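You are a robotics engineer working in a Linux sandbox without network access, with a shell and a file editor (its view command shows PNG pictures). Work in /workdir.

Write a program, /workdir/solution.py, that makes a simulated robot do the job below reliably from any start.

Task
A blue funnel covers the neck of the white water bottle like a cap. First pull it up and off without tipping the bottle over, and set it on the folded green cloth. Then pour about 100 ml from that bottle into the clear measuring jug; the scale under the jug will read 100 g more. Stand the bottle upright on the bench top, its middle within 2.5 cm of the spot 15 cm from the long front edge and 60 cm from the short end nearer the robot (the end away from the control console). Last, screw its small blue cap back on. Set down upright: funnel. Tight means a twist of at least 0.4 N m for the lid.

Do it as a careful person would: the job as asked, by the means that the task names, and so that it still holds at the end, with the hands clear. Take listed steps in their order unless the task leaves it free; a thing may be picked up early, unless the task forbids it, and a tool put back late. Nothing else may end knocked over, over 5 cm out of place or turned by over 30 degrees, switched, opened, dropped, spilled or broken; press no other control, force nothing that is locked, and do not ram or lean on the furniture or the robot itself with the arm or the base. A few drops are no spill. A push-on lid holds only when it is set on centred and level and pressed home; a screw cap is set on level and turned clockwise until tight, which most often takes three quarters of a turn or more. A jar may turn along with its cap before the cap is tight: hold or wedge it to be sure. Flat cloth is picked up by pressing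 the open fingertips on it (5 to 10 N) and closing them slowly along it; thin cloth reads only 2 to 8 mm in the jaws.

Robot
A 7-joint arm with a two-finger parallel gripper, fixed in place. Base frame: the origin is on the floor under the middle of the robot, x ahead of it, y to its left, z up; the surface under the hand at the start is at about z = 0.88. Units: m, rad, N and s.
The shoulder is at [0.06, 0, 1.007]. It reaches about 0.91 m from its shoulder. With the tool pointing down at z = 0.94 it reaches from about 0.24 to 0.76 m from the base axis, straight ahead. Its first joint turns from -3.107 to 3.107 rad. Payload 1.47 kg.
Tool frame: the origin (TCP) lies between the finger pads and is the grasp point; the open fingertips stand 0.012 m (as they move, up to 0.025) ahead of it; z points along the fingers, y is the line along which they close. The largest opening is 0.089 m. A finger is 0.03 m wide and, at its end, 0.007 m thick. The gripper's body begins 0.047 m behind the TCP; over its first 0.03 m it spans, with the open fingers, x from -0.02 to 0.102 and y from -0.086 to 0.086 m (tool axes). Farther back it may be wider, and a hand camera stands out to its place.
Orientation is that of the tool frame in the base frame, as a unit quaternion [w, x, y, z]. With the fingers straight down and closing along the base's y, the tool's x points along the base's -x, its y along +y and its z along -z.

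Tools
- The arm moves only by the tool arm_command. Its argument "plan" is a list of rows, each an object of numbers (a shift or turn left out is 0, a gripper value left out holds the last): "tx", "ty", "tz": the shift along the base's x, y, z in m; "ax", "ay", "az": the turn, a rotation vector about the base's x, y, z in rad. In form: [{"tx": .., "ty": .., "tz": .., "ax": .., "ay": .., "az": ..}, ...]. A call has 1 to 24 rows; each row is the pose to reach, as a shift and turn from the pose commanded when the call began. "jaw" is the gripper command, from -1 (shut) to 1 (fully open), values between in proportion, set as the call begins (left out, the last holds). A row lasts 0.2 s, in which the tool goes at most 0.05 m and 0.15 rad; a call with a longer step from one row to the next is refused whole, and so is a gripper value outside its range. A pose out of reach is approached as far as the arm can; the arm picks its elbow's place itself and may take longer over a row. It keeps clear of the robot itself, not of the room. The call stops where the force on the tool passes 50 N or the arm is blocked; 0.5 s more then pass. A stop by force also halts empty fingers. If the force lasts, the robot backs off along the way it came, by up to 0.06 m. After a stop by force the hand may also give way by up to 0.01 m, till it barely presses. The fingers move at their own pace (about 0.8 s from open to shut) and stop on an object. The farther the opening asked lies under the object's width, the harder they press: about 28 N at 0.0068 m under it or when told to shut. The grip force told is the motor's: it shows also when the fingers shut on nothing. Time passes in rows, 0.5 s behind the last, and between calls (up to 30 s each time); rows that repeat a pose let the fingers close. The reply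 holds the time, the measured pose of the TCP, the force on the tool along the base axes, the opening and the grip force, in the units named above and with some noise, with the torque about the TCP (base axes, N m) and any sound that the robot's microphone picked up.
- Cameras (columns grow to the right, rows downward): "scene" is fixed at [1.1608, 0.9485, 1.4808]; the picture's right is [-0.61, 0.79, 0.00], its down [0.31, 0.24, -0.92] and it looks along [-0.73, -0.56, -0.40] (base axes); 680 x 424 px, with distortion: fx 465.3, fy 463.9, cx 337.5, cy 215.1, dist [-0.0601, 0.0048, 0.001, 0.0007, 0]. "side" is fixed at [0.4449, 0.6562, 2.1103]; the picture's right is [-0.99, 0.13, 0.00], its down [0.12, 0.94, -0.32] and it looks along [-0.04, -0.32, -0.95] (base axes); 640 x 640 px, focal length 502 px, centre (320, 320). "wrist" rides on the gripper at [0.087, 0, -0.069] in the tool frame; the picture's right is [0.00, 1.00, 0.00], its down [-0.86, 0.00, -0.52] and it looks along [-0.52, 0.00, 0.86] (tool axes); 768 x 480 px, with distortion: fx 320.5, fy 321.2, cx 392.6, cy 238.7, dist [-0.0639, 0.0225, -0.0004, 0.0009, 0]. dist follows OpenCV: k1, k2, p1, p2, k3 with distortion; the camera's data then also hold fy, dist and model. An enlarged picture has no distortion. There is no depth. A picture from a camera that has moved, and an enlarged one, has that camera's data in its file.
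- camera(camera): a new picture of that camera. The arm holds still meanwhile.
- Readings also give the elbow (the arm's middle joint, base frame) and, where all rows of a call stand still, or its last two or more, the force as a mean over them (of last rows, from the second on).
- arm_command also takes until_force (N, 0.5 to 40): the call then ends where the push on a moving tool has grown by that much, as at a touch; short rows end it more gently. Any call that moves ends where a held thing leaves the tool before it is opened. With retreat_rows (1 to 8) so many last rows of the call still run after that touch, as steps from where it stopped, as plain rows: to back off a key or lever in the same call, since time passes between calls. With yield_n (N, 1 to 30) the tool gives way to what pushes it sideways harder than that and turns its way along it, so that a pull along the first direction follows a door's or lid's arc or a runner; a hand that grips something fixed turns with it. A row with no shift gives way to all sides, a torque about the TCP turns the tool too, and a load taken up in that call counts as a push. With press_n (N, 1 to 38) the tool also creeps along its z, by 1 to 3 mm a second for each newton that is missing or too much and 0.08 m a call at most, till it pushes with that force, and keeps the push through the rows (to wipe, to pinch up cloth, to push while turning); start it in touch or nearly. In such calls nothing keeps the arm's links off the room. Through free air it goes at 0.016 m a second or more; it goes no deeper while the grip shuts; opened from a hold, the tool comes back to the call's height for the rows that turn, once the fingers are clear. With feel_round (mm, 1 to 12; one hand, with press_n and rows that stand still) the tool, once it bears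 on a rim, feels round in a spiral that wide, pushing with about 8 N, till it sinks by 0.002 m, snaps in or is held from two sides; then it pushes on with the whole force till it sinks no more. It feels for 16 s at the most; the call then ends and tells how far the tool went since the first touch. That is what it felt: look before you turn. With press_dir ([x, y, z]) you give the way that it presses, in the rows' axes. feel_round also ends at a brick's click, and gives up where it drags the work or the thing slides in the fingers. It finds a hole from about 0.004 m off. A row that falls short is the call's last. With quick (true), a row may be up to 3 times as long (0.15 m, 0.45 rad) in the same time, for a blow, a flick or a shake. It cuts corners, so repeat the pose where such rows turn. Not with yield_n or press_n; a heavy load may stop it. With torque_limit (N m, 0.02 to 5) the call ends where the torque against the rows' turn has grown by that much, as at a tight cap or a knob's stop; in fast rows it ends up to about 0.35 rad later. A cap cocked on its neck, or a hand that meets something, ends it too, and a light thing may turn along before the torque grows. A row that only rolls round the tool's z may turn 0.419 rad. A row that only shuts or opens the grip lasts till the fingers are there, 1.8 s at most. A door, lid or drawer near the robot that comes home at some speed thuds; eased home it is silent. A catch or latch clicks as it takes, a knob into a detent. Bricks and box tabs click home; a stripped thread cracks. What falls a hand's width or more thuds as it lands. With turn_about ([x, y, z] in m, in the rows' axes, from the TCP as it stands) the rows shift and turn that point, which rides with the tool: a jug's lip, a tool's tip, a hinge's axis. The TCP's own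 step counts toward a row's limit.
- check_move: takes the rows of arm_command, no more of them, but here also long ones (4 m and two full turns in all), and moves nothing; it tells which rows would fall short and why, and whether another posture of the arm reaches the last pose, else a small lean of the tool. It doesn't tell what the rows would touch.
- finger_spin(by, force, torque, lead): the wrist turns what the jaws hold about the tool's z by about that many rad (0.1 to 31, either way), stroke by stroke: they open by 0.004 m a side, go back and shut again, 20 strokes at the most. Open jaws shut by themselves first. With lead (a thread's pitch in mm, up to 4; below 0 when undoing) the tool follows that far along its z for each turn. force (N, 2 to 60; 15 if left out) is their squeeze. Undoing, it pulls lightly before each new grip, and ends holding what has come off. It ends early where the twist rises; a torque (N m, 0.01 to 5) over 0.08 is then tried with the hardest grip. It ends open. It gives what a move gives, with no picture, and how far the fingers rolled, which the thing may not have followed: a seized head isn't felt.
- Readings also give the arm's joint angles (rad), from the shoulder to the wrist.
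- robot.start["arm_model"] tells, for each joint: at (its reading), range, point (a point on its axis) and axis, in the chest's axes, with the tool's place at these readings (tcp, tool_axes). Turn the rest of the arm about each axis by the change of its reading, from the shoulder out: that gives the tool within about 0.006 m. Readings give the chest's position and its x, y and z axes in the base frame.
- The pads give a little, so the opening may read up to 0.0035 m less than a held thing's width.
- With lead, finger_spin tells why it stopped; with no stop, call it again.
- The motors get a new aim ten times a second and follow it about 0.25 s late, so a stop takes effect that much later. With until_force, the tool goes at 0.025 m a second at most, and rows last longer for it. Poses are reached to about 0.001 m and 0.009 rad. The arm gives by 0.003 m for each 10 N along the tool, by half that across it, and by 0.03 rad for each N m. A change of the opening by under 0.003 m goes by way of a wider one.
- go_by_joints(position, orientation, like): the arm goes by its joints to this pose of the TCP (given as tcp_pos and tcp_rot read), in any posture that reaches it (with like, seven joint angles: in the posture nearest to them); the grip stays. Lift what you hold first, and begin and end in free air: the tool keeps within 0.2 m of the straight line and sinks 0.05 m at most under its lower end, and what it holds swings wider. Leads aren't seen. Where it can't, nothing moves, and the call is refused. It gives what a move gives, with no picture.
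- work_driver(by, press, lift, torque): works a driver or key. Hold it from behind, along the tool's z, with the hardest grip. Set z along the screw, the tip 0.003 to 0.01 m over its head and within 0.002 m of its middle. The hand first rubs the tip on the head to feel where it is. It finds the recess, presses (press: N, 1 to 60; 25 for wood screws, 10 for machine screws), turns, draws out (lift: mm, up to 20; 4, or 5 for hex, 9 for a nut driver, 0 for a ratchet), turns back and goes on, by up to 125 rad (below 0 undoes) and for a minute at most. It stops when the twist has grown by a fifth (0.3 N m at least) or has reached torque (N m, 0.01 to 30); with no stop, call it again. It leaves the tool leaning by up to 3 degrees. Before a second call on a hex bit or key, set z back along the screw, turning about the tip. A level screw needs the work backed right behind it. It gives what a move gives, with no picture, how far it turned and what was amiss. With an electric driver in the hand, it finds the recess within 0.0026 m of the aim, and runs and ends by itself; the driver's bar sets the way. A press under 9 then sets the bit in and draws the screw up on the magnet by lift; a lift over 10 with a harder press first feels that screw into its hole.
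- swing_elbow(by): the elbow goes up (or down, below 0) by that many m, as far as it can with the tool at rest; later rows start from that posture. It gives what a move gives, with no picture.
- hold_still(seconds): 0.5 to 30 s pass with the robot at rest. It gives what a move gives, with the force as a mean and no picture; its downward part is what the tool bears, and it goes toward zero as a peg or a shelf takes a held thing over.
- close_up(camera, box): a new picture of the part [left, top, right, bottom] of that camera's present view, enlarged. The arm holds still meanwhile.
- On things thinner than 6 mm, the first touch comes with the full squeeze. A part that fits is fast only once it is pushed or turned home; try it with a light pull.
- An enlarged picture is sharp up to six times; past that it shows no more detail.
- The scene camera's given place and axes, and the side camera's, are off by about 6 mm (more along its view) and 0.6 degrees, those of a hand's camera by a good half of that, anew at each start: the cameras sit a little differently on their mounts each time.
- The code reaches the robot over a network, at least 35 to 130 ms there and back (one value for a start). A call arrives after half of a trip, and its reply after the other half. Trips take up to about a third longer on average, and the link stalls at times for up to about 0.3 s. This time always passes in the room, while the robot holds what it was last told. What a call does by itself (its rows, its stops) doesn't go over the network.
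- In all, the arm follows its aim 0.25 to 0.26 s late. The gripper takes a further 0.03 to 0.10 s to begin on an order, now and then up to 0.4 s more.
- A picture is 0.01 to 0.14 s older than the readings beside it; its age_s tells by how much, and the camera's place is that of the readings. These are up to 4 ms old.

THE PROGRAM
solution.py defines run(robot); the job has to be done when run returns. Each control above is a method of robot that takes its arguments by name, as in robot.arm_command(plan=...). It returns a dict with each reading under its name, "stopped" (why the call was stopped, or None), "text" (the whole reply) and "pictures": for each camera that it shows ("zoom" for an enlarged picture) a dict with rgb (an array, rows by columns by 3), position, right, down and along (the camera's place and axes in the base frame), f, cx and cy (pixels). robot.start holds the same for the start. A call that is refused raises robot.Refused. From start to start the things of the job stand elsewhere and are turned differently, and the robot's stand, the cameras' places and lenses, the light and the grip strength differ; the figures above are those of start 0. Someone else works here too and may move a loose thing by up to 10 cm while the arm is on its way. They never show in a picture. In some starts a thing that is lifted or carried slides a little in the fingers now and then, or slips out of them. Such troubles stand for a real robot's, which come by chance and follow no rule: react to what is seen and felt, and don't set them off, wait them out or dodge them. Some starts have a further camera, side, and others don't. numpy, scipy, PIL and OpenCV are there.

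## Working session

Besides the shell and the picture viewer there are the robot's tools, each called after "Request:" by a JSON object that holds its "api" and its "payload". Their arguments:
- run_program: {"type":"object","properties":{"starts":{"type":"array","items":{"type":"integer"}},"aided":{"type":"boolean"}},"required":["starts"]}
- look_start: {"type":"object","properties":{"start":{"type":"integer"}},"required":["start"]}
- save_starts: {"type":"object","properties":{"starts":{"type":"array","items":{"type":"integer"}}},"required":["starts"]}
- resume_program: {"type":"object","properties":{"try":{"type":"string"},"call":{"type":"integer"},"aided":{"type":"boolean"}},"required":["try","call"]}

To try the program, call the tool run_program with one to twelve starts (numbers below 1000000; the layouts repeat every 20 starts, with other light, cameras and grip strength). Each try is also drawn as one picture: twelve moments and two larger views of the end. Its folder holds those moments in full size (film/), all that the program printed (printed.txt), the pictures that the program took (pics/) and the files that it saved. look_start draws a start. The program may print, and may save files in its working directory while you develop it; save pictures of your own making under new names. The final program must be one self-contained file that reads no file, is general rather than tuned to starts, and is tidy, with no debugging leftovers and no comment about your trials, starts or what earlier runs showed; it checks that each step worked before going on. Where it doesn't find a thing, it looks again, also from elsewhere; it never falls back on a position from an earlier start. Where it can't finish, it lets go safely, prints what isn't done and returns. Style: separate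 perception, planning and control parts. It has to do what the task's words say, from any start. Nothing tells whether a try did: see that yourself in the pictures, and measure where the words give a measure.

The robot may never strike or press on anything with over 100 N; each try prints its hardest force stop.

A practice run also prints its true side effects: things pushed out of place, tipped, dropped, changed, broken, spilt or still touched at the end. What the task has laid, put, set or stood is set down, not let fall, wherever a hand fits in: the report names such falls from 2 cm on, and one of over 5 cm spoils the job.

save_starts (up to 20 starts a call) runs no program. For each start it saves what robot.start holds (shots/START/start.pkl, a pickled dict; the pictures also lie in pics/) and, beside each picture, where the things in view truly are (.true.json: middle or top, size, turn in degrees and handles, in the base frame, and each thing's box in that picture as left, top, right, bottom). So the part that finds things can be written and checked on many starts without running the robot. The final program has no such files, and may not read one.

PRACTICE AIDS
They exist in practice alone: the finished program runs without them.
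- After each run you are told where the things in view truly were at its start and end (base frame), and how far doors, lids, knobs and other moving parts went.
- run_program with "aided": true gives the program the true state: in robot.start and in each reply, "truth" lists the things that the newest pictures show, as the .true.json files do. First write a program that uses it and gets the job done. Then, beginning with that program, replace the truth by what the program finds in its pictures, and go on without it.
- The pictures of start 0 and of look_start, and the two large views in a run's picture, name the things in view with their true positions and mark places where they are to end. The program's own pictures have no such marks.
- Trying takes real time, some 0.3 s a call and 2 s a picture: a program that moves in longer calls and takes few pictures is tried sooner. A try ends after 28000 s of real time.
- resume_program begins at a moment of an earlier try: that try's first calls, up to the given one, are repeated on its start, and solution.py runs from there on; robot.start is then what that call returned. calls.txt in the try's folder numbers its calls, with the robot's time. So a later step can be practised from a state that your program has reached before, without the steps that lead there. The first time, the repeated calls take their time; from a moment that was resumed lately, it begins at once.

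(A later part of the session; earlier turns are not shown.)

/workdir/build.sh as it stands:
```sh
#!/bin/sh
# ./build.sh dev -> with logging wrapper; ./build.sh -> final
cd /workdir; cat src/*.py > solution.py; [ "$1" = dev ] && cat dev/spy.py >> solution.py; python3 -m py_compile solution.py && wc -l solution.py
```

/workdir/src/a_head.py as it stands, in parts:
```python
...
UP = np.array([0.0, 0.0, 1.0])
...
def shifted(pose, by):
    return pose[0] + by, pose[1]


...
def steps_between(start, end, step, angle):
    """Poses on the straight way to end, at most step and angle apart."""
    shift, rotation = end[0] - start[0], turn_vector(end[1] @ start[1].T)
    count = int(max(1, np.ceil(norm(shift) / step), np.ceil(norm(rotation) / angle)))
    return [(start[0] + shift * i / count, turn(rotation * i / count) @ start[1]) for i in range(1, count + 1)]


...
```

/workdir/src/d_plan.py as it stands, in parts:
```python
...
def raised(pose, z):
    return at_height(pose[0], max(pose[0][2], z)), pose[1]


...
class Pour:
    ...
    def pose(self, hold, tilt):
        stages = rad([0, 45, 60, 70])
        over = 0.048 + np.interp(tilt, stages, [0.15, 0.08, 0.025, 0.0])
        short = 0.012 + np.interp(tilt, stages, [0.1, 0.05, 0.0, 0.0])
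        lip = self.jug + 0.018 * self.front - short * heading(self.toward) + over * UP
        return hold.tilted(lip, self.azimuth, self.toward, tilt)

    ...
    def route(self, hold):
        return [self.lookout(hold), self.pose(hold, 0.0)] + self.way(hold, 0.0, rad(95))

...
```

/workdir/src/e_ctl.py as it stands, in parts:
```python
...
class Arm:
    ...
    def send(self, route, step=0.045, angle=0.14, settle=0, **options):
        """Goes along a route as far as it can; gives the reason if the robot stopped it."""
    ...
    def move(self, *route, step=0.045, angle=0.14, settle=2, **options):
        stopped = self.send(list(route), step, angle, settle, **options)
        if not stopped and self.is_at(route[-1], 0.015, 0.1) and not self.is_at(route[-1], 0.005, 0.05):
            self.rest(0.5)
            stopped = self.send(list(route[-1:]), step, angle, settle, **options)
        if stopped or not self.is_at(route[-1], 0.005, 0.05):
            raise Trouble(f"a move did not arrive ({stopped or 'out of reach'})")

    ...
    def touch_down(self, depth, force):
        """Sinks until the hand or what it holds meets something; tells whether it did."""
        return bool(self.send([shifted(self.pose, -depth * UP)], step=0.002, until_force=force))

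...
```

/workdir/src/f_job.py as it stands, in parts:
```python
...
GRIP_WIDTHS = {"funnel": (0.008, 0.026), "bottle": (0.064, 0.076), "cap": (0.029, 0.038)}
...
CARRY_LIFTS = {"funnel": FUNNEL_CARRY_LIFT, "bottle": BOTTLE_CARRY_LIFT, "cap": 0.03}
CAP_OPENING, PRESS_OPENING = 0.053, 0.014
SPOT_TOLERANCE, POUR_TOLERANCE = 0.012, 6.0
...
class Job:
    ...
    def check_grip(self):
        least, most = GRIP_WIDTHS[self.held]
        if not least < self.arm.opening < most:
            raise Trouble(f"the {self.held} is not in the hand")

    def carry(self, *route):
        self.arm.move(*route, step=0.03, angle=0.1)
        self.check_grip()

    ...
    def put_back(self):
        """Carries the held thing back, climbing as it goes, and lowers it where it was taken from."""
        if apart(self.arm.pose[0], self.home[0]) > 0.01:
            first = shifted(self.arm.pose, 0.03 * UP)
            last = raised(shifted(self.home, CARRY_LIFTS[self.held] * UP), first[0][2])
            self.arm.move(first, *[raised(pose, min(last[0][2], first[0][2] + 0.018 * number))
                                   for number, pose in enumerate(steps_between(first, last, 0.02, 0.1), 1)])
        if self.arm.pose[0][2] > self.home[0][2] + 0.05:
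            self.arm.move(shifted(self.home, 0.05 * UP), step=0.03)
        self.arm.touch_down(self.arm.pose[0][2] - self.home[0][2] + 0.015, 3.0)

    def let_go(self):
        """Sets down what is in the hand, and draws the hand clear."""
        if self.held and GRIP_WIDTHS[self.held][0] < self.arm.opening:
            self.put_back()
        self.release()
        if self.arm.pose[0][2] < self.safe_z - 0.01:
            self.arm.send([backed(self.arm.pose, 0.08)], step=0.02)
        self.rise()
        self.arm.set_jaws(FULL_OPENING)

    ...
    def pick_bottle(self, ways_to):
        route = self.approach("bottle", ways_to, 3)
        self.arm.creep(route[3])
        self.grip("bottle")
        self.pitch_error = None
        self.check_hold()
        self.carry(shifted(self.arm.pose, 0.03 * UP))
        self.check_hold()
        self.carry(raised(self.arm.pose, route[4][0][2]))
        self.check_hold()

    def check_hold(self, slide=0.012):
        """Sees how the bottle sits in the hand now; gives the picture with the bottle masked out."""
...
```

```bash
cd /workdir; ./build.sh; md5sum solution.py dev/final_035.py; for f in runs/025_start109/log.txt runs/022_start3/log.txt runs/025_start102/log.txt runs/026_start118/log.txt; do echo $f; grep -n -B5 -A4 "left the tool" $f | cut -c1-210 | head -24; done
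```

```text
1767 solution.py
644d72d7a01ff65694e63a65561f24d9  solution.py
644d72d7a01ff65694e63a65561f24d9  dev/final_035.py
runs/025_start109/log.txt
108-   > find_held_ring (array([ 0.0802,  0.0022, -0.0011]), np.float64(0.03437280034446397))
109- 62 arm_c 3  120.2  [0.4086, 0.1514, 1.0012] F [-0.15, -0.03, -3.9] T [-0.03, 0.01, -0.05] lean  w 0.0705 q [ 0.1 -0.2 -0.4  2.7  1.4  1.5 -2.5] 
110-     TRUTH rinse water bottle [0.41, 0.159, 1.004] yaw 129.0 tilt 0
111- 63 camera
112-   > find_held_ring (array([ 0.0798,  0.0021, -0.001 ]), np.float64(0.030648701029493384))
113: 64 arm_c 7  122.4 stopped in row 7: the held thing left the tool;  [0.4105, 0.1544, 1.1447] F [-0.13, -0.63, 1.08] T [0.02, -0.04, -0.01] lean  w 0.0 q [ 0.1 -0.5 -0.3  2.5  1.4  1.4 -2. ] {'stopped in row
114-     TRUTH rinse water bottle [0.419, 0.161, 0.974] yaw 123.0 tilt 0
115:!! pick_bottle a move did not arrive (stopped in row 7: the held thing left the tool; the commanded pose is now the measured one)
116:!! pour_water a move did not arrive (stopped in row 7: the held thing left the tool; the commanded pose is now the measured one)
117-== let_go
118- 65 arm_c 3 {'jaw': 1.0} 124.3  [0.4106, 0.1543, 1.1446] F [0.0, 0.07, 0.12] T [0.04, 0.02, -0.01] lean  w 0.0889 q [ 0.1 -0.5 -0.3  2.5  1.4  1.4 -2. ] 
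119- 66 arm_c 4  125.7  [0.3954, 0.0768, 1.1517] F [0.4, 0.1, 0.6] T [0.01, 0.02, 0.03] lean  w 0.0889 q [ 0.  -0.5 -0.5  2.5  1.2  1.6 -2. ] 
120- 67 check every row is in reach
runs/022_start3/log.txt
103-     TRUTH rinse water bottle [0.414, 0.264, 0.974] yaw -51.0 tilt 0
104-     TRUTH lid [0.414, 0.264, 1.064] yaw 35.0 tilt 0
105-T turn 0.50  [0.4146, 0.267, 1.0961] [-0.5, 0.1, 48.6] [-0.01, 0.16, 0.39] 0.013 [0.414, 0.264] -51.0 1.064 rel 86.0 q7 -1.014
106- 74 arm_c 2  402.0  [0.4136, 0.2656, 1.0967] F [2.1, 3.3, 18.7] T [0.23, -0.11, 0.09] lean [-1.4 -0.9] w 0.012 q [ 0.7 -0.1 -0.   1.8  0.   1.5 -1. ] 
107-     TRUTH lid [0.412, 0.263, 1.064] yaw 35.0 tilt 1
108: 75 arm_c 2  403.1 stopped in row 2: the held thing left the tool;  [0.4125, 0.264, 1.0977] F [0.7, 0.3, 0.7] T [0.0, 0.0, 0.02] lean [-2.1 -1.5] w 0.012 q [ 0.7 -0.1 -0.   1.8 -0.   1.5 -1. ] {'stopped in 
109-     TRUTH lid [0.414, 0.264, 1.064] yaw 35.0 tilt 0
110- 76 arm_c 3  404.2  [0.4125, 0.2652, 1.1062] F [0.07, -0.04, -0.21] T [-0.03, 0.0, -0.05] lean [0. 0.] w 0.012 q [ 0.7 -0.1 -0.   1.8 -0.   1.5 -1. ] 
111-T end  [0.4125, 0.2652, 1.1062] [0.07, -0.04, -0.21] [-0.03, 0.0, -0.05] 0.012 [0.414, 0.264] -52.0 1.064 rel 87.0 q7 -0.998
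112-real 212.33320450782776
runs/025_start102/log.txt
341-     TRUTH lid [0.488, 0.262, 1.064] yaw -63.0 tilt 0
342- 209 arm_c 6  322.4  [0.4865, 0.2681, 1.0937] F [3.46, 3.95, 40.56] T [0.1, -0.08, 0.01] lean [ 0.4 -0.6] w 0.0176 q [ 0.4  0.1  0.2  1.6 -0.   1.5 -2.6] 
343- 210 arm_c 6  324.2  [0.487, 0.2685, 1.0935] F [0.95, 1.48, 44.43] T [0.04, -0.1, -0.03] lean [-0.2 -0.5] w 0.0183 q [ 0.4  0.1  0.2  1.6 -0.   1.5 -2.6] 
344- 211 arm_c 6  326.1  [0.487, 0.2684, 1.0931] F [-0.06, 0.16, 47.78] T [0.03, -0.06, 0.01] lean [-0.1 -0. ] w 0.0186 q [ 0.4  0.1  0.2  1.6 -0.   1.5 -2.6] 
345- 212 arm_c 16 {'torque_limit': 0.45} 331.5  [0.4874, 0.2692, 1.0925] F [0.5, -0.3, 46.4] T [-0.01, -0.08, 0.35] lean [ 0.1 -0.1] w 0.0194 q [ 0.4  0.1  0.2  1.6 -0.   1.5 -2. ] 
346: 213 arm_c 6  333.1 stopped in row 5: the held thing left the tool;  [0.4864, 0.2641, 1.0969] F [-0.89, 0.36, 1.86] T [0.01, 0.0, 0.01] lean [-0.3  0.1] w 0.0141 q [ 0.4  0.1  0.2  1.6 -0.   1.5 -2. ] {'sto
347- 214 arm_c 3  334.3  [0.4864, 0.2636, 1.1151] F [-0.23, -0.04, -0.16] T [0.01, 0.02, -0.02] lean [-0.3  0.1] w 0.0141 q [ 0.4  0.1  0.2  1.5 -0.   1.6 -2. ] 
348- 215 arm_c 3  335.6  [0.4868, 0.2649, 1.1139] F [0.27, 0.13, -0.03] T [0.02, -0.01, 0.0] lean [ 0.4 -0.1] w 0.0141 q [ 0.4  0.1  0.2  1.5 -0.   1.5 -2. ] 
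349- 216 arm_c 3  336.8  [0.4863, 0.2635, 1.115] F [-0.17, 0.02, 0.22] T [-0.01, 0.0, -0.01] lean [-0.3  0.1] w 0.0141 q [ 0.4  0.1  0.2  1.5 -0.   1.6 -2. ] 
350- 217 arm_c 3  338.0  [0.4859, 0.2643, 1.1141] F [0.0, 0.11, 0.01] T [0.01, -0.02, -0.02] lean [ 0.4 -0.1] w 0.0141 q [ 0.4  0.1  0.2  1.5 -0.   1.5 -2. ] 
runs/026_start118/log.txt
384- 231 arm_c 6  352.7  [0.5308, 0.1875, 1.094] F [-0.78, -3.41, 44.28] T [-0.08, 0.18, 0.04] lean [0.5 0.2] w 0.0169 q [ 0.2  0.1  0.2  1.6 -0.   1.5 -2.6] 
385- 232 arm_c 6  354.5  [0.5308, 0.1872, 1.0939] F [1.25, -0.94, 45.1] T [-0.02, 0.02, 0.02] lean [0.1 0.1] w 0.0169 q [ 0.2  0.1  0.2  1.6 -0.   1.5 -2.6] 
386- 233 arm_c 6  356.9  [0.5311, 0.1874, 1.0939] F [-1.42, -1.62, 47.67] T [-0.08, 0.05, 0.0] lean [-0.1  0. ] w 0.0164 q [ 0.2  0.1  0.2  1.5 -0.   1.5 -2.6] 
387- 234 arm_c 6  358.7  [0.5309, 0.1872, 1.0939] F [0.71, -0.52, 46.65] T [-0.01, 0.0, -0.01] lean [0.  0.1] w 0.0164 q [ 0.2  0.1  0.2  1.6 -0.   1.5 -2.6] 
388- 235 arm_c 16 {'torque_limit': 0.45} 364.6  [0.5302, 0.1877, 1.0929] F [0.4, -1.7, 44.6] T [0.01, 0.07, 0.41] lean [-0.3 -0. ] w 0.018 q [ 0.2  0.1  0.2  1.5 -0.   1.5 -2. ] 
389: 236 arm_c 6  366.3 stopped in row 6: the held thing left the tool;  [0.531, 0.1908, 1.0969] F [0.44, -0.6, 0.62] T [-0.01, 0.0, 0.02] lean [-0.3 -0.1] w 0.0135 q [ 0.2  0.1  0.2  1.5 -0.   1.5 -2. ] {'stop
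390- 237 arm_c 3  367.6  [0.5295, 0.1911, 1.1147] F [-0.1, 0.07, 0.11] T [0.01, 0.01, -0.01] lean [-0.1 -0.1] w 0.0135 q [ 0.2  0.1  0.2  1.5 -0.   1.6 -2. ] 
391- 238 arm_c 3  368.8  [0.5322, 0.1903, 1.1147] F [0.06, 0.08, 0.13] T [-0.03, 0.0, 0.02] lean [-0.1 -0.1] w 0.0135 q [ 0.2  0.1  0.2  1.5 -0.   1.6 -2. ] 
392- 239 arm_c 3  370.0  [0.531, 0.1907, 1.1147] F [-0.19, -0.29, -0.2] T [0.02, 0.02, -0.01] lean [0.4 0.2] w 0.0135 q [ 0.2  0.1  0.2  1.5 -0.   1.5 -2. ] 
393- 240 arm_c 3 {'jaw': 0.1910112359550562} 371.7  [0.531, 0.1907, 1.1147] F [-0.32, 0.0, 0.06] T [0.01, 0.0, -0.06] lean [0.4 0.2] w 0.0521 q [ 0.2  0.1  0.2  1.5 -0.   1.5 -2. ] 
```

```bash
cd /workdir; cat > solution.py <<'E'
def show(r, robot):
    c = robot.camera(camera='wrist')
    t = [t for t in c.get('truth', []) if t['name'] == 'rinse water bottle']
    print(r['clock'], r['tcp_pos'], r['ft_force'], r['gripper_width'], r['grip_force'], r['stopped'], r.get('sound'), t and (t[0]['centre'], t[0]['tilt']))
def run(robot):
    r = robot.hold_still(seconds=0.5)
    show(r, robot)
    for i in range(9):
        r = robot.arm_command(plan=[{'tz': 0.015}])
        show(r, robot)
        if r['gripper_width'] < 0.064:
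            break
    show(robot.hold_still(seconds=1.0), robot)
    show(robot.arm_command(plan=[{}] * 3, jaw=1.0), robot)
E
```

```text
(no output)
```

Request:
{"api": "resume_program", "payload": {"try": "035_start3003", "call": 98, "aided": true}}

```text
start 3003: the program ran to its end; ended at 208 s after 8 calls; force stops 0; side effects: none; picture: runs/037_start3003/film.png
truly, at the start (base frame, m): funnel middle [0.529, 0.175, 1.069], turned -15.0 degrees; folded cleaning cloth middle [0.184, 0.665, 0.89], turned 161.0 degrees; rinse water bottle middle [0.52, 0.178, 0.974], turned -15.0 degrees; measuring jug middle [0.674, 0.017, 0.97], turned -45.0 degrees; bench top top [0.212, 0.566, 0.88], turned -45.0 degrees; lid middle [0.29, 0.318, 0.888], turned -45.0 degrees
truly, at the end (base frame, m): funnel middle [0.194, 0.668, 0.963], turned 43.0 degrees; folded cleaning cloth middle [0.184, 0.665, 0.89], turned 161.0 degrees; rinse water bottle middle [0.532, 0.195, 0.974], turned -13.0 degrees; measuring jug middle [0.674, 0.017, 0.97], turned -45.0 degrees; bench top top [0.212, 0.566, 0.88], turned -45.0 degrees; kitchen scale middle [0.651, 0.014, 0.889], turned -45.0 degrees; sponge middle [0.742, 0.205, 0.896]; scrap tray middle [0.679, 0.34, 0.902], turned -45.0 degrees; valve body middle [0.576, 0.421, 0.895], turned -28.0 degrees; lid middle [0.29, 0.318, 0.888], turned -45.0 degrees; kitchen scale tare button middle [0.629, -0.085, 0.899], slid to -0.0 (shut 0.0, open 0.002); nail brush middle [0.806, 0.142, 0.897], turned 50.0 degrees; valve body middle [0.534, 0.463, 0.894], turned -45.0 degrees; sample tray middle [0.587, 0.474, 0.902], turned -45.0 degrees; valve body middle [0.636, 0.481, 0.895], turned 6.0 degrees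; valve body middle [0.594, 0.523, 0.895], turned -11.0 degrees
truly, parts that move: kitchen scale tare button slides from 0 (shut) to 2 (open) mm: -0 at the start, -0 to -0 on the way, -0 at the end; seal test button slides from 0 (shut) to 4 (open) mm: -0 at the start, -0 to -0 on the way, -0 at the end; pressure plate slides from 0 (shut) to 52 (open) mm: 0 at the start, 0 to 0 on the way, 0 at the end; sealing pad slides from 0 (shut) to 4 (open) mm: -0 at the start, -0 to -0 on the way, -0 at the end; sealing screw turns from 0 (shut) to 1980 (open) degrees: 0 at the start, 0 to 0 on the way, 0 at the end
203.1 [0.5168, 0.1697, 1.0016] [-0.1, 0.2, -3.7] 0.0504 27.6 None None ([0.538, 0.211, 1.002], 5)
204.2 [0.5162, 0.1701, 1.0164] [-0.3, 0.2, -4.3] 0.0504 27.5 None None ([0.538, 0.211, 1.017], 5)
205.8 [0.5164, 0.17, 1.0165] [-0.1, 0.0, -4.0] 0.0504 27.7 None None ([0.538, 0.211, 1.017], 5)
207.6 [0.5163, 0.17, 1.0164] [0.5, -0.2, 0.5] 0.0888 0.1 None None ([0.532, 0.195, 0.974], 0)
```

```bash
cd /workdir; cp solution.py dev/steplift_probe.py; ./build.sh; md5sum solution.py dev/final_035.py
```

```text
1767 solution.py
644d72d7a01ff65694e63a65561f24d9  solution.py
644d72d7a01ff65694e63a65561f24d9  dev/final_035.py
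```

```bash
cd /workdir; python3 - <<'E'
p='src/f_job.py'; s=open(p).read()
def rep(a,b):
    global s
    assert s.count(a)==1,(a,s.count(a)); s=s.replace(a,b)
rep('''        self.carry(shifted(self.arm.pose, 0.03 * UP))
        self.check_hold()
        self.carry(raised(self.arm.pose, route[4][0][2]))
        self.check_hold()
''','''        for pose in steps_between(self.arm.pose, raised(self.arm.pose, route[4][0][2]), 0.03, 0.1):
            self.carry(pose)
            self.check_hold()
''')
rep('''        if self.arm.pose[0][2] > self.home[0][2] + 0.05:
            self.arm.move(shifted(self.home, 0.05 * UP), step=0.03)
        self.arm.touch_down(self.arm.pose[0][2] - self.home[0][2] + 0.015, 3.0)
''','''        near = shifted(self.home, 0.05 * UP)
        if self.arm.pose[0][2] < near[0][2] or not self.arm.send([near], step=0.005, until_force=3.0):
            self.arm.touch_down(self.arm.pose[0][2] - self.home[0][2] + 0.015, 3.0)
''')
rep('''        """Sets down what is in the hand, and draws the hand clear."""
        if self.held and GRIP_WIDTHS[self.held][0] < self.arm.opening:
''','''        """Sets down what is still between the fingers, however poorly held, and draws the hand clear."""
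        if self.held and self.arm.opening > EMPTY_OPENING:
''')
rep("CAP_OPENING, PRESS_OPENING = 0.053, 0.014","CAP_OPENING, PRESS_OPENING, EMPTY_OPENING = 0.053, 0.014, 0.004")
rep('f"the {self.held} is not in the hand"','f"the {self.held} is not held at its full width"')
open(p,'w').write(s)
E
./build.sh dev; cat dev/rep.py | head -40
```

```text
1839 solution.py
import sys,re,glob,numpy as np
sys.path.insert(0,'/workdir')
for d in sorted(sum([glob.glob(f'/workdir/runs/{a}*') for a in sys.argv[1:]],[])):
    try: L=open(d+'/log.txt').read().split('\n')
    except Exception: continue
    n=0;step='';ring=[];out=[];probes=0;scale=[];tw=[];held=False;seen={};w=1
    for l in L:
        k=re.match(r' (\d+) ',l)
        if k: n=int(k[1])
        k=re.search(r' w ([\d.]+)',l)
        if k: w=float(k[1])
        if l.startswith('== ') and l.split()[1] not in('search','enter','choose'): step=l.split()[1]
        k=re.search(r'held_ring \(array\(\[(.*?)\]\), np.float64\((.*?)\)',l)
        if k:
            r=np.array(eval(k[1]))
            if not ring or np.abs(r-ring[-1][1]).max()>.003: ring.append((n,r,float(k[2])))
        if 'held_ring None' in l: out.append(f'{n}:ring None')
        if l.startswith('!!') and (not out or l.split(' ',2)[2][:40] not in out[-1]): out.append(f'{n}:{l[3:90]}')
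        if step=='pick_cap' and "'until_force': 3.0" in l and ', 1.0' in l: probes+=1
        if 'read_scale' in l: scale.append(l.split()[-1])
        if 'torque_limit' in l: k=re.search(r"limit': ([\d.]+)",l); r=re.search(r'row (\d+)',l); tw.append(f"{float(k[1]):.2f}{'@'+r[1] if 'torque grew' in l else ' no'}")
        k=re.match(r' +TRUTH (.*?) \[(.*?)\]',l)
        if k:
            c=np.array(eval(k[2]))
            if k[1] in seen and np.hypot(*(c-seen[k[1]])[:2])>.012 and abs(c[2]-seen[k[1]][2])<.003 and c[2]<1.07 and (w>.05 and not .06<w<.076 or k[1] in('measuring jug','folded cleaning cloth')): out.append(f'{n}:MOVED {k[1]} {np.round(c-seen[k[1]],3)}')
            seen[k[1]]=c
    print(d[14:],'scale',scale[-2:],len(scale),'probes',probes,tw,'ring',[(n,round(r[0]*1000),round(r[2]*1000),round(np.degrees(p))) for n,r,p in ring])
    for o in out: print('     ',o)
```

Request:
{"api": "run_program", "payload": {"starts": [3003,109,1026,1015,1029,3007,3004,3009], "aided": true}}

```text
start 3003: the program ran to its end; ended at 415 s after 266 calls; force stops 0; side effects: none; picture: runs/038_start3003/film.png
truly, at the start (base frame, m): funnel middle [0.529, 0.175, 1.069], turned -15.0 degrees; folded cleaning cloth middle [0.184, 0.665, 0.89], turned 161.0 degrees; rinse water bottle middle [0.52, 0.178, 0.974], turned -15.0 degrees; measuring jug middle [0.674, 0.017, 0.97], turned -45.0 degrees; bench top top [0.212, 0.566, 0.88], turned -45.0 degrees; lid middle [0.29, 0.318, 0.888], turned -45.0 degrees
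truly, at the end (base frame, m): funnel middle [0.193, 0.67, 0.963], turned 43.0 degrees; folded cleaning cloth middle [0.184, 0.665, 0.89], turned 161.0 degrees; rinse water bottle middle [0.417, 0.261, 0.974], turned -24.0 degrees; measuring jug middle [0.674, 0.017, 0.97], turned -45.0 degrees; bench top top [0.212, 0.566, 0.88], turned -45.0 degrees; lid middle [0.417, 0.261, 1.064], turned -88.0 degrees
truly, parts that move: kitchen scale tare button slides from 0 (shut) to 2 (open) mm: -0 at the start, -0 to -0 on the way, -0 at the end; seal test button slides from 0 (shut) to 4 (open) mm: -0 at the start, -0 to -0 on the way, -0 at the end; pressure plate slides from 0 (shut) to 52 (open) mm: 0 at the start, 0 to 0 on the way, 0 at the end; sealing pad slides from 0 (shut) to 4 (open) mm: -0 at the start, -0 to -0 on the way, -0 at the end; sealing screw turns from 0 (shut) to 1980 (open) degrees: 0 at the start, 0 to 0 on the way, 0 at the end
Trouble as I tried to pour the water: the bottle has slid down in the fingers
The jug has gained 99 g.
Done.

start 109: the program ran to its end; ended at 485 s after 312 calls; force stops 0; side effects: none; picture: runs/038_start109/film.png
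truly, at the start (base frame, m): funnel middle [0.405, 0.168, 1.069], turned 130.0 degrees; folded cleaning cloth middle [0.163, 0.602, 0.89], turned -50.0 degrees; rinse water bottle middle [0.411, 0.16, 0.974], turned 130.0 degrees; measuring jug middle [0.674, -0.054, 0.97], turned -45.0 degrees; bench top top [0.212, 0.495, 0.88], turned -45.0 degrees; lid middle [0.29, 0.248, 0.888], turned -45.0 degrees
truly, at the end (base frame, m): funnel middle [0.153, 0.603, 0.963], turned 150.0 degrees; folded cleaning cloth middle [0.163, 0.602, 0.89], turned -50.0 degrees; rinse water bottle middle [0.413, 0.191, 0.974], turned 82.0 degrees; measuring jug middle [0.674, -0.054, 0.97], turned -45.0 degrees; bench top top [0.212, 0.495, 0.88], turned -45.0 degrees; lid middle [0.413, 0.191, 1.064], turned -96.0 degrees
truly, parts that move: seal test button slides from 0 (shut) to 4 (open) mm: -0 at the start, -0 to -0 on the way, -0 at the end; sealing screw turns from 0 (shut) to 1980 (open) degrees: 0 at the start, 0 to 0 on the way, 0 at the end; kitchen scale tare button slides from 0 (shut) to 2 (open) mm: -0 at the start, -0 to -0 on the way, -0 at the end
Trouble as I tried to pour the water: the bottle has slid down in the fingers
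The jug has gained 98 g.
Done.

start 1026: the program ran to its end; ended at 369 s after 244 calls; force stops 0; side effects: none; picture: runs/038_start1026/film.png
truly, at the start (base frame, m): funnel middle [0.511, 0.024, 1.069], turned 47.0 degrees; folded cleaning cloth middle [0.468, 0.674, 0.89], turned 139.0 degrees; rinse water bottle middle [0.504, 0.017, 0.974], turned 47.0 degrees; measuring jug middle [0.538, -0.165, 0.97], turned -90.0 degrees; bench top top [0.6, 0.55, 0.88], turned -90.0 degrees; lid middle [0.48, 0.32, 0.888], turned -90.0 degrees
truly, at the end (base frame, m): funnel middle [0.465, 0.682, 0.963], turned 104.0 degrees; folded cleaning cloth middle [0.468, 0.674, 0.89], turned 139.0 degrees; rinse water bottle middle [0.529, 0.196, 0.974], turned 43.0 degrees; measuring jug middle [0.538, -0.165, 0.97], turned -90.0 degrees; bench top top [0.6, 0.55, 0.88], turned -90.0 degrees; lid middle [0.529, 0.196, 1.064], turned -118.0 degrees; kitchen scale middle [0.52, -0.15, 0.889], turned -90.0 degrees; kitchen scale tare button middle [0.434, -0.205, 0.899], slid to -0.0 (shut 0.0, open 0.002)
truly, parts that move: kitchen scale tare button slides from 0 (shut) to 2 (open) mm: -0 at the start, -0 to -0 on the way, -0 at the end; seal test button slides from 0 (shut) to 4 (open) mm: -0 at the start, -0 to -0 on the way, -0 at the end; pressure plate slides from 0 (shut) to 52 (open) mm: 0 at the start, 0 to 0 on the way, 0 at the end; sealing pad slides from 0 (shut) to 4 (open) mm: -0 at the start, -0 to -0 on the way, -0 at the end; sealing screw turns from 0 (shut) to 1980 (open) degrees: 0 at the start, 0 to 0 on the way, 0 at the end
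The jug has gained 98 g.
Done.

start 1015: the program ran to its end; ended at 553 s after 348 calls; force stops 0; side effects: none; picture: runs/038_start1015/film.png
truly, at the start (base frame, m): funnel middle [0.478, 0.172, 1.069], turned 42.0 degrees; folded cleaning cloth middle [0.516, 0.677, 0.89], turned -59.0 degrees; rinse water bottle middle [0.47, 0.165, 0.974], turned 42.0 degrees; measuring jug middle [0.488, -0.165, 0.97], turned -90.0 degrees; bench top top [0.55, 0.55, 0.88], turned -90.0 degrees
truly, at the end (base frame, m): funnel middle [0.517, 0.685, 0.963], turned 72.0 degrees; folded cleaning cloth middle [0.516, 0.677, 0.89], turned -59.0 degrees; rinse water bottle middle [0.473, 0.196, 0.974], turned 17.0 degrees; measuring jug middle [0.488, -0.165, 0.97], turned -90.0 degrees; bench top top [0.55, 0.55, 0.88], turned -90.0 degrees; lid middle [0.473, 0.196, 1.064], turned -134.0 degrees; kitchen scale middle [0.47, -0.15, 0.889], turned -90.0 degrees; kitchen scale tare button middle [0.384, -0.205, 0.899], slid to -0.0 (shut 0.0, open 0.002)
truly, parts that move: kitchen scale tare button slides from 0 (shut) to 2 (open) mm: -0 at the start, -0 to -0 on the way, -0 at the end; seal test button slides from 0 (shut) to 4 (open) mm: -0 at the start, -0 to -0 on the way, -0 at the end; pressure plate slides from 0 (shut) to 52 (open) mm: 0 at the start, 0 to 0 on the way, 0 at the end; sealing pad slides from 0 (shut) to 4 (open) mm: -0 at the start, -0 to -0 on the way, -0 at the end; sealing screw turns from 0 (shut) to 1980 (open) degrees: 0 at the start, 0 to 0 on the way, 0 at the end; right press button slides from 0 (shut) to 4 (open) mm: -0 at the start, -0 to -0 on the way, -0 at the end
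Trouble as I tried to pour the water: the jug is not seen from the bottle
Trouble as I tried to pour the water: the bottle is not held at its full width
Trouble as I tried to pour the water: the jug is not seen from the bottle
The jug has gained 102 g.
Done.

start 1029: the program ran to its end; ended at 499 s after 307 calls; force stops 0; side effects: none; picture: runs/038_start1029/film.png
truly, at the start (base frame, m): funnel middle [0.405, 0.168, 1.069], turned 130.0 degrees; folded cleaning cloth middle [0.163, 0.602, 0.89], turned -50.0 degrees; rinse water bottle middle [0.411, 0.16, 0.974], turned 130.0 degrees; measuring jug middle [0.674, -0.054, 0.97], turned -45.0 degrees; bench top top [0.212, 0.495, 0.88], turned -45.0 degrees; lid middle [0.29, 0.248, 0.888], turned -45.0 degrees
truly, at the end (base frame, m): funnel middle [0.152, 0.604, 0.963], turned 146.0 degrees; folded cleaning cloth middle [0.163, 0.602, 0.89], turned -50.0 degrees; rinse water bottle middle [0.421, 0.184, 0.974], turned 95.0 degrees; measuring jug middle [0.674, -0.054, 0.97], turned -45.0 degrees; bench top top [0.212, 0.495, 0.88], turned -45.0 degrees; lid middle [0.421, 0.184, 1.064], turned -81.0 degrees
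truly, parts that move: seal test button slides from 0 (shut) to 4 (open) mm: -0 at the start, -0 to -0 on the way, -0 at the end; pressure plate slides from 0 (shut) to 52 (open) mm: 0 at the start, 0 to 0 on the way, 0 at the end; sealing pad slides from 0 (shut) to 4 (open) mm: -0 at the start, -0 to -0 on the way, -0 at the end; sealing screw turns from 0 (shut) to 1980 (open) degrees: 0 at the start, 0 to 0 on the way, 0 at the end; kitchen scale tare button slides from 0 (shut) to 2 (open) mm: -0 at the start, -0 to -0 on the way, -0 at the end
The jug has gained 101 g.
Trouble as I tried to set the cap on: the cap has slid in the fingers
Done.

start 3007: the program ran to its end; ended at 360 s after 246 calls; force stops 0; side effects: none; picture: runs/038_start3007/film.png
truly, at the start (base frame, m): funnel middle [0.422, 0.325, 1.069], turned 123.0 degrees; folded cleaning cloth middle [0.152, 0.658, 0.89], turned 9.0 degrees; rinse water bottle middle [0.428, 0.316, 0.974], turned 123.0 degrees; measuring jug middle [0.674, 0.088, 0.97], turned -45.0 degrees; bench top top [0.212, 0.636, 0.88], turned -45.0 degrees
truly, at the end (base frame, m): funnel middle [0.143, 0.659, 0.963], turned 162.0 degrees; folded cleaning cloth middle [0.152, 0.658, 0.89], turned 9.0 degrees; rinse water bottle middle [0.416, 0.333, 0.974], turned 95.0 degrees; measuring jug middle [0.674, 0.088, 0.97], turned -45.0 degrees; bench top top [0.212, 0.636, 0.88], turned -45.0 degrees; lid middle [0.416, 0.333, 1.064], turned -76.0 degrees
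truly, parts that move: kitchen scale tare button slides from 0 (shut) to 2 (open) mm: -0 at the start, -0 to -0 on the way, -0 at the end; seal test button slides from 0 (shut) to 4 (open) mm: -0 at the start, -0 to -0 on the way, -0 at the end; pressure plate slides from 0 (shut) to 52 (open) mm: 0 at the start, 0 to 0 on the way, 0 at the end; sealing pad slides from 0 (shut) to 4 (open) mm: -0 at the start, -0 to -0 on the way, -0 at the end; sealing screw turns from 0 (shut) to 1980 (open) degrees: 0 at the start, 0 to 0 on the way, 0 at the end
The jug has gained 100 g.
Done.

start 3004: the program ran to its end; ended at 389 s after 243 calls; force stops 0; side effects: none; picture: runs/038_start3004/film.png
truly, at the start (base frame, m): funnel middle [0.416, 0.004, 1.069], turned 175.0 degrees; folded cleaning cloth middle [0.591, 0.467, 0.89], turned -100.0 degrees; rinse water bottle middle [0.426, 0.003, 0.974], turned 175.0 degrees; measuring jug middle [0.438, -0.315, 0.97], turned -90.0 degrees; bench top top [0.5, 0.4, 0.88], turned -90.0 degrees; lid middle [0.38, 0.17, 0.888], turned -90.0 degrees
truly, at the end (base frame, m): funnel middle [0.59, 0.457, 0.963], turned -89.0 degrees; folded cleaning cloth middle [0.591, 0.467, 0.89], turned -100.0 degrees; rinse water bottle middle [0.436, 0.044, 0.974], turned 156.0 degrees; measuring jug middle [0.438, -0.315, 0.97], turned -90.0 degrees; bench top top [0.5, 0.4, 0.88], turned -90.0 degrees; lid middle [0.436, 0.044, 1.064], turned -120.0 degrees
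truly, parts that move: seal test button slides from 0 (shut) to 4 (open) mm: -0 at the start, -0 to -0 on the way, -0 at the end; pressure plate slides from 0 (shut) to 52 (open) mm: 0 at the start, 0 to 0 on the way, 0 at the end; sealing pad slides from 0 (shut) to 4 (open) mm: -0 at the start, -0 to -0 on the way, -0 at the end; sealing screw turns from 0 (shut) to 1980 (open) degrees: 0 at the start, 0 to 0 on the way, 0 at the end; kitchen scale tare button slides from 0 (shut) to 2 (open) mm: -0 at the start, -0 to -0 on the way, -0 at the end
The jug has gained 98 g.
Done.

start 3009: the program ran to its end; ended at 433 s after 272 calls; force stops 0; side effects: none; picture: runs/038_start3009/film.png
truly, at the start (base frame, m): funnel middle [0.405, 0.168, 1.069], turned 130.0 degrees; folded cleaning cloth middle [0.163, 0.602, 0.89], turned -50.0 degrees; rinse water bottle middle [0.411, 0.16, 0.974], turned 130.0 degrees; measuring jug middle [0.674, -0.054, 0.97], turned -45.0 degrees; bench top top [0.212, 0.495, 0.88], turned -45.0 degrees; lid middle [0.29, 0.248, 0.888], turned -45.0 degrees
truly, at the end (base frame, m): funnel middle [0.154, 0.609, 0.963], turned 126.0 degrees; folded cleaning cloth middle [0.163, 0.602, 0.89], turned -50.0 degrees; rinse water bottle middle [0.418, 0.194, 0.974], turned 106.0 degrees; measuring jug middle [0.674, -0.054, 0.97], turned -45.0 degrees; bench top top [0.212, 0.495, 0.88], turned -45.0 degrees; lid middle [0.418, 0.194, 1.064], turned -71.0 degrees
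truly, parts that move: kitchen scale tare button slides from 0 (shut) to 2 (open) mm: -0 at the start, -0 to -0 on the way, -0 at the end; seal test button slides from 0 (shut) to 4 (open) mm: -0 at the start, -0 to -0 on the way, -0 at the end; pressure plate slides from 0 (shut) to 52 (open) mm: 0 at the start, 0 to 0 on the way, 0 at the end; sealing pad slides from 0 (shut) to 4 (open) mm: -0 at the start, -0 to -0 on the way, -0 at the end; sealing screw turns from 0 (shut) to 1980 (open) degrees: 0 at the start, 0 to 0 on the way, 0 at the end
The jug has gained 97 g.
Trouble as I tried to set the cap on: the cap has slid in the fingers
Done.
```

```bash
cd /workdir; ./build.sh
```

```text
1766 solution.py
```

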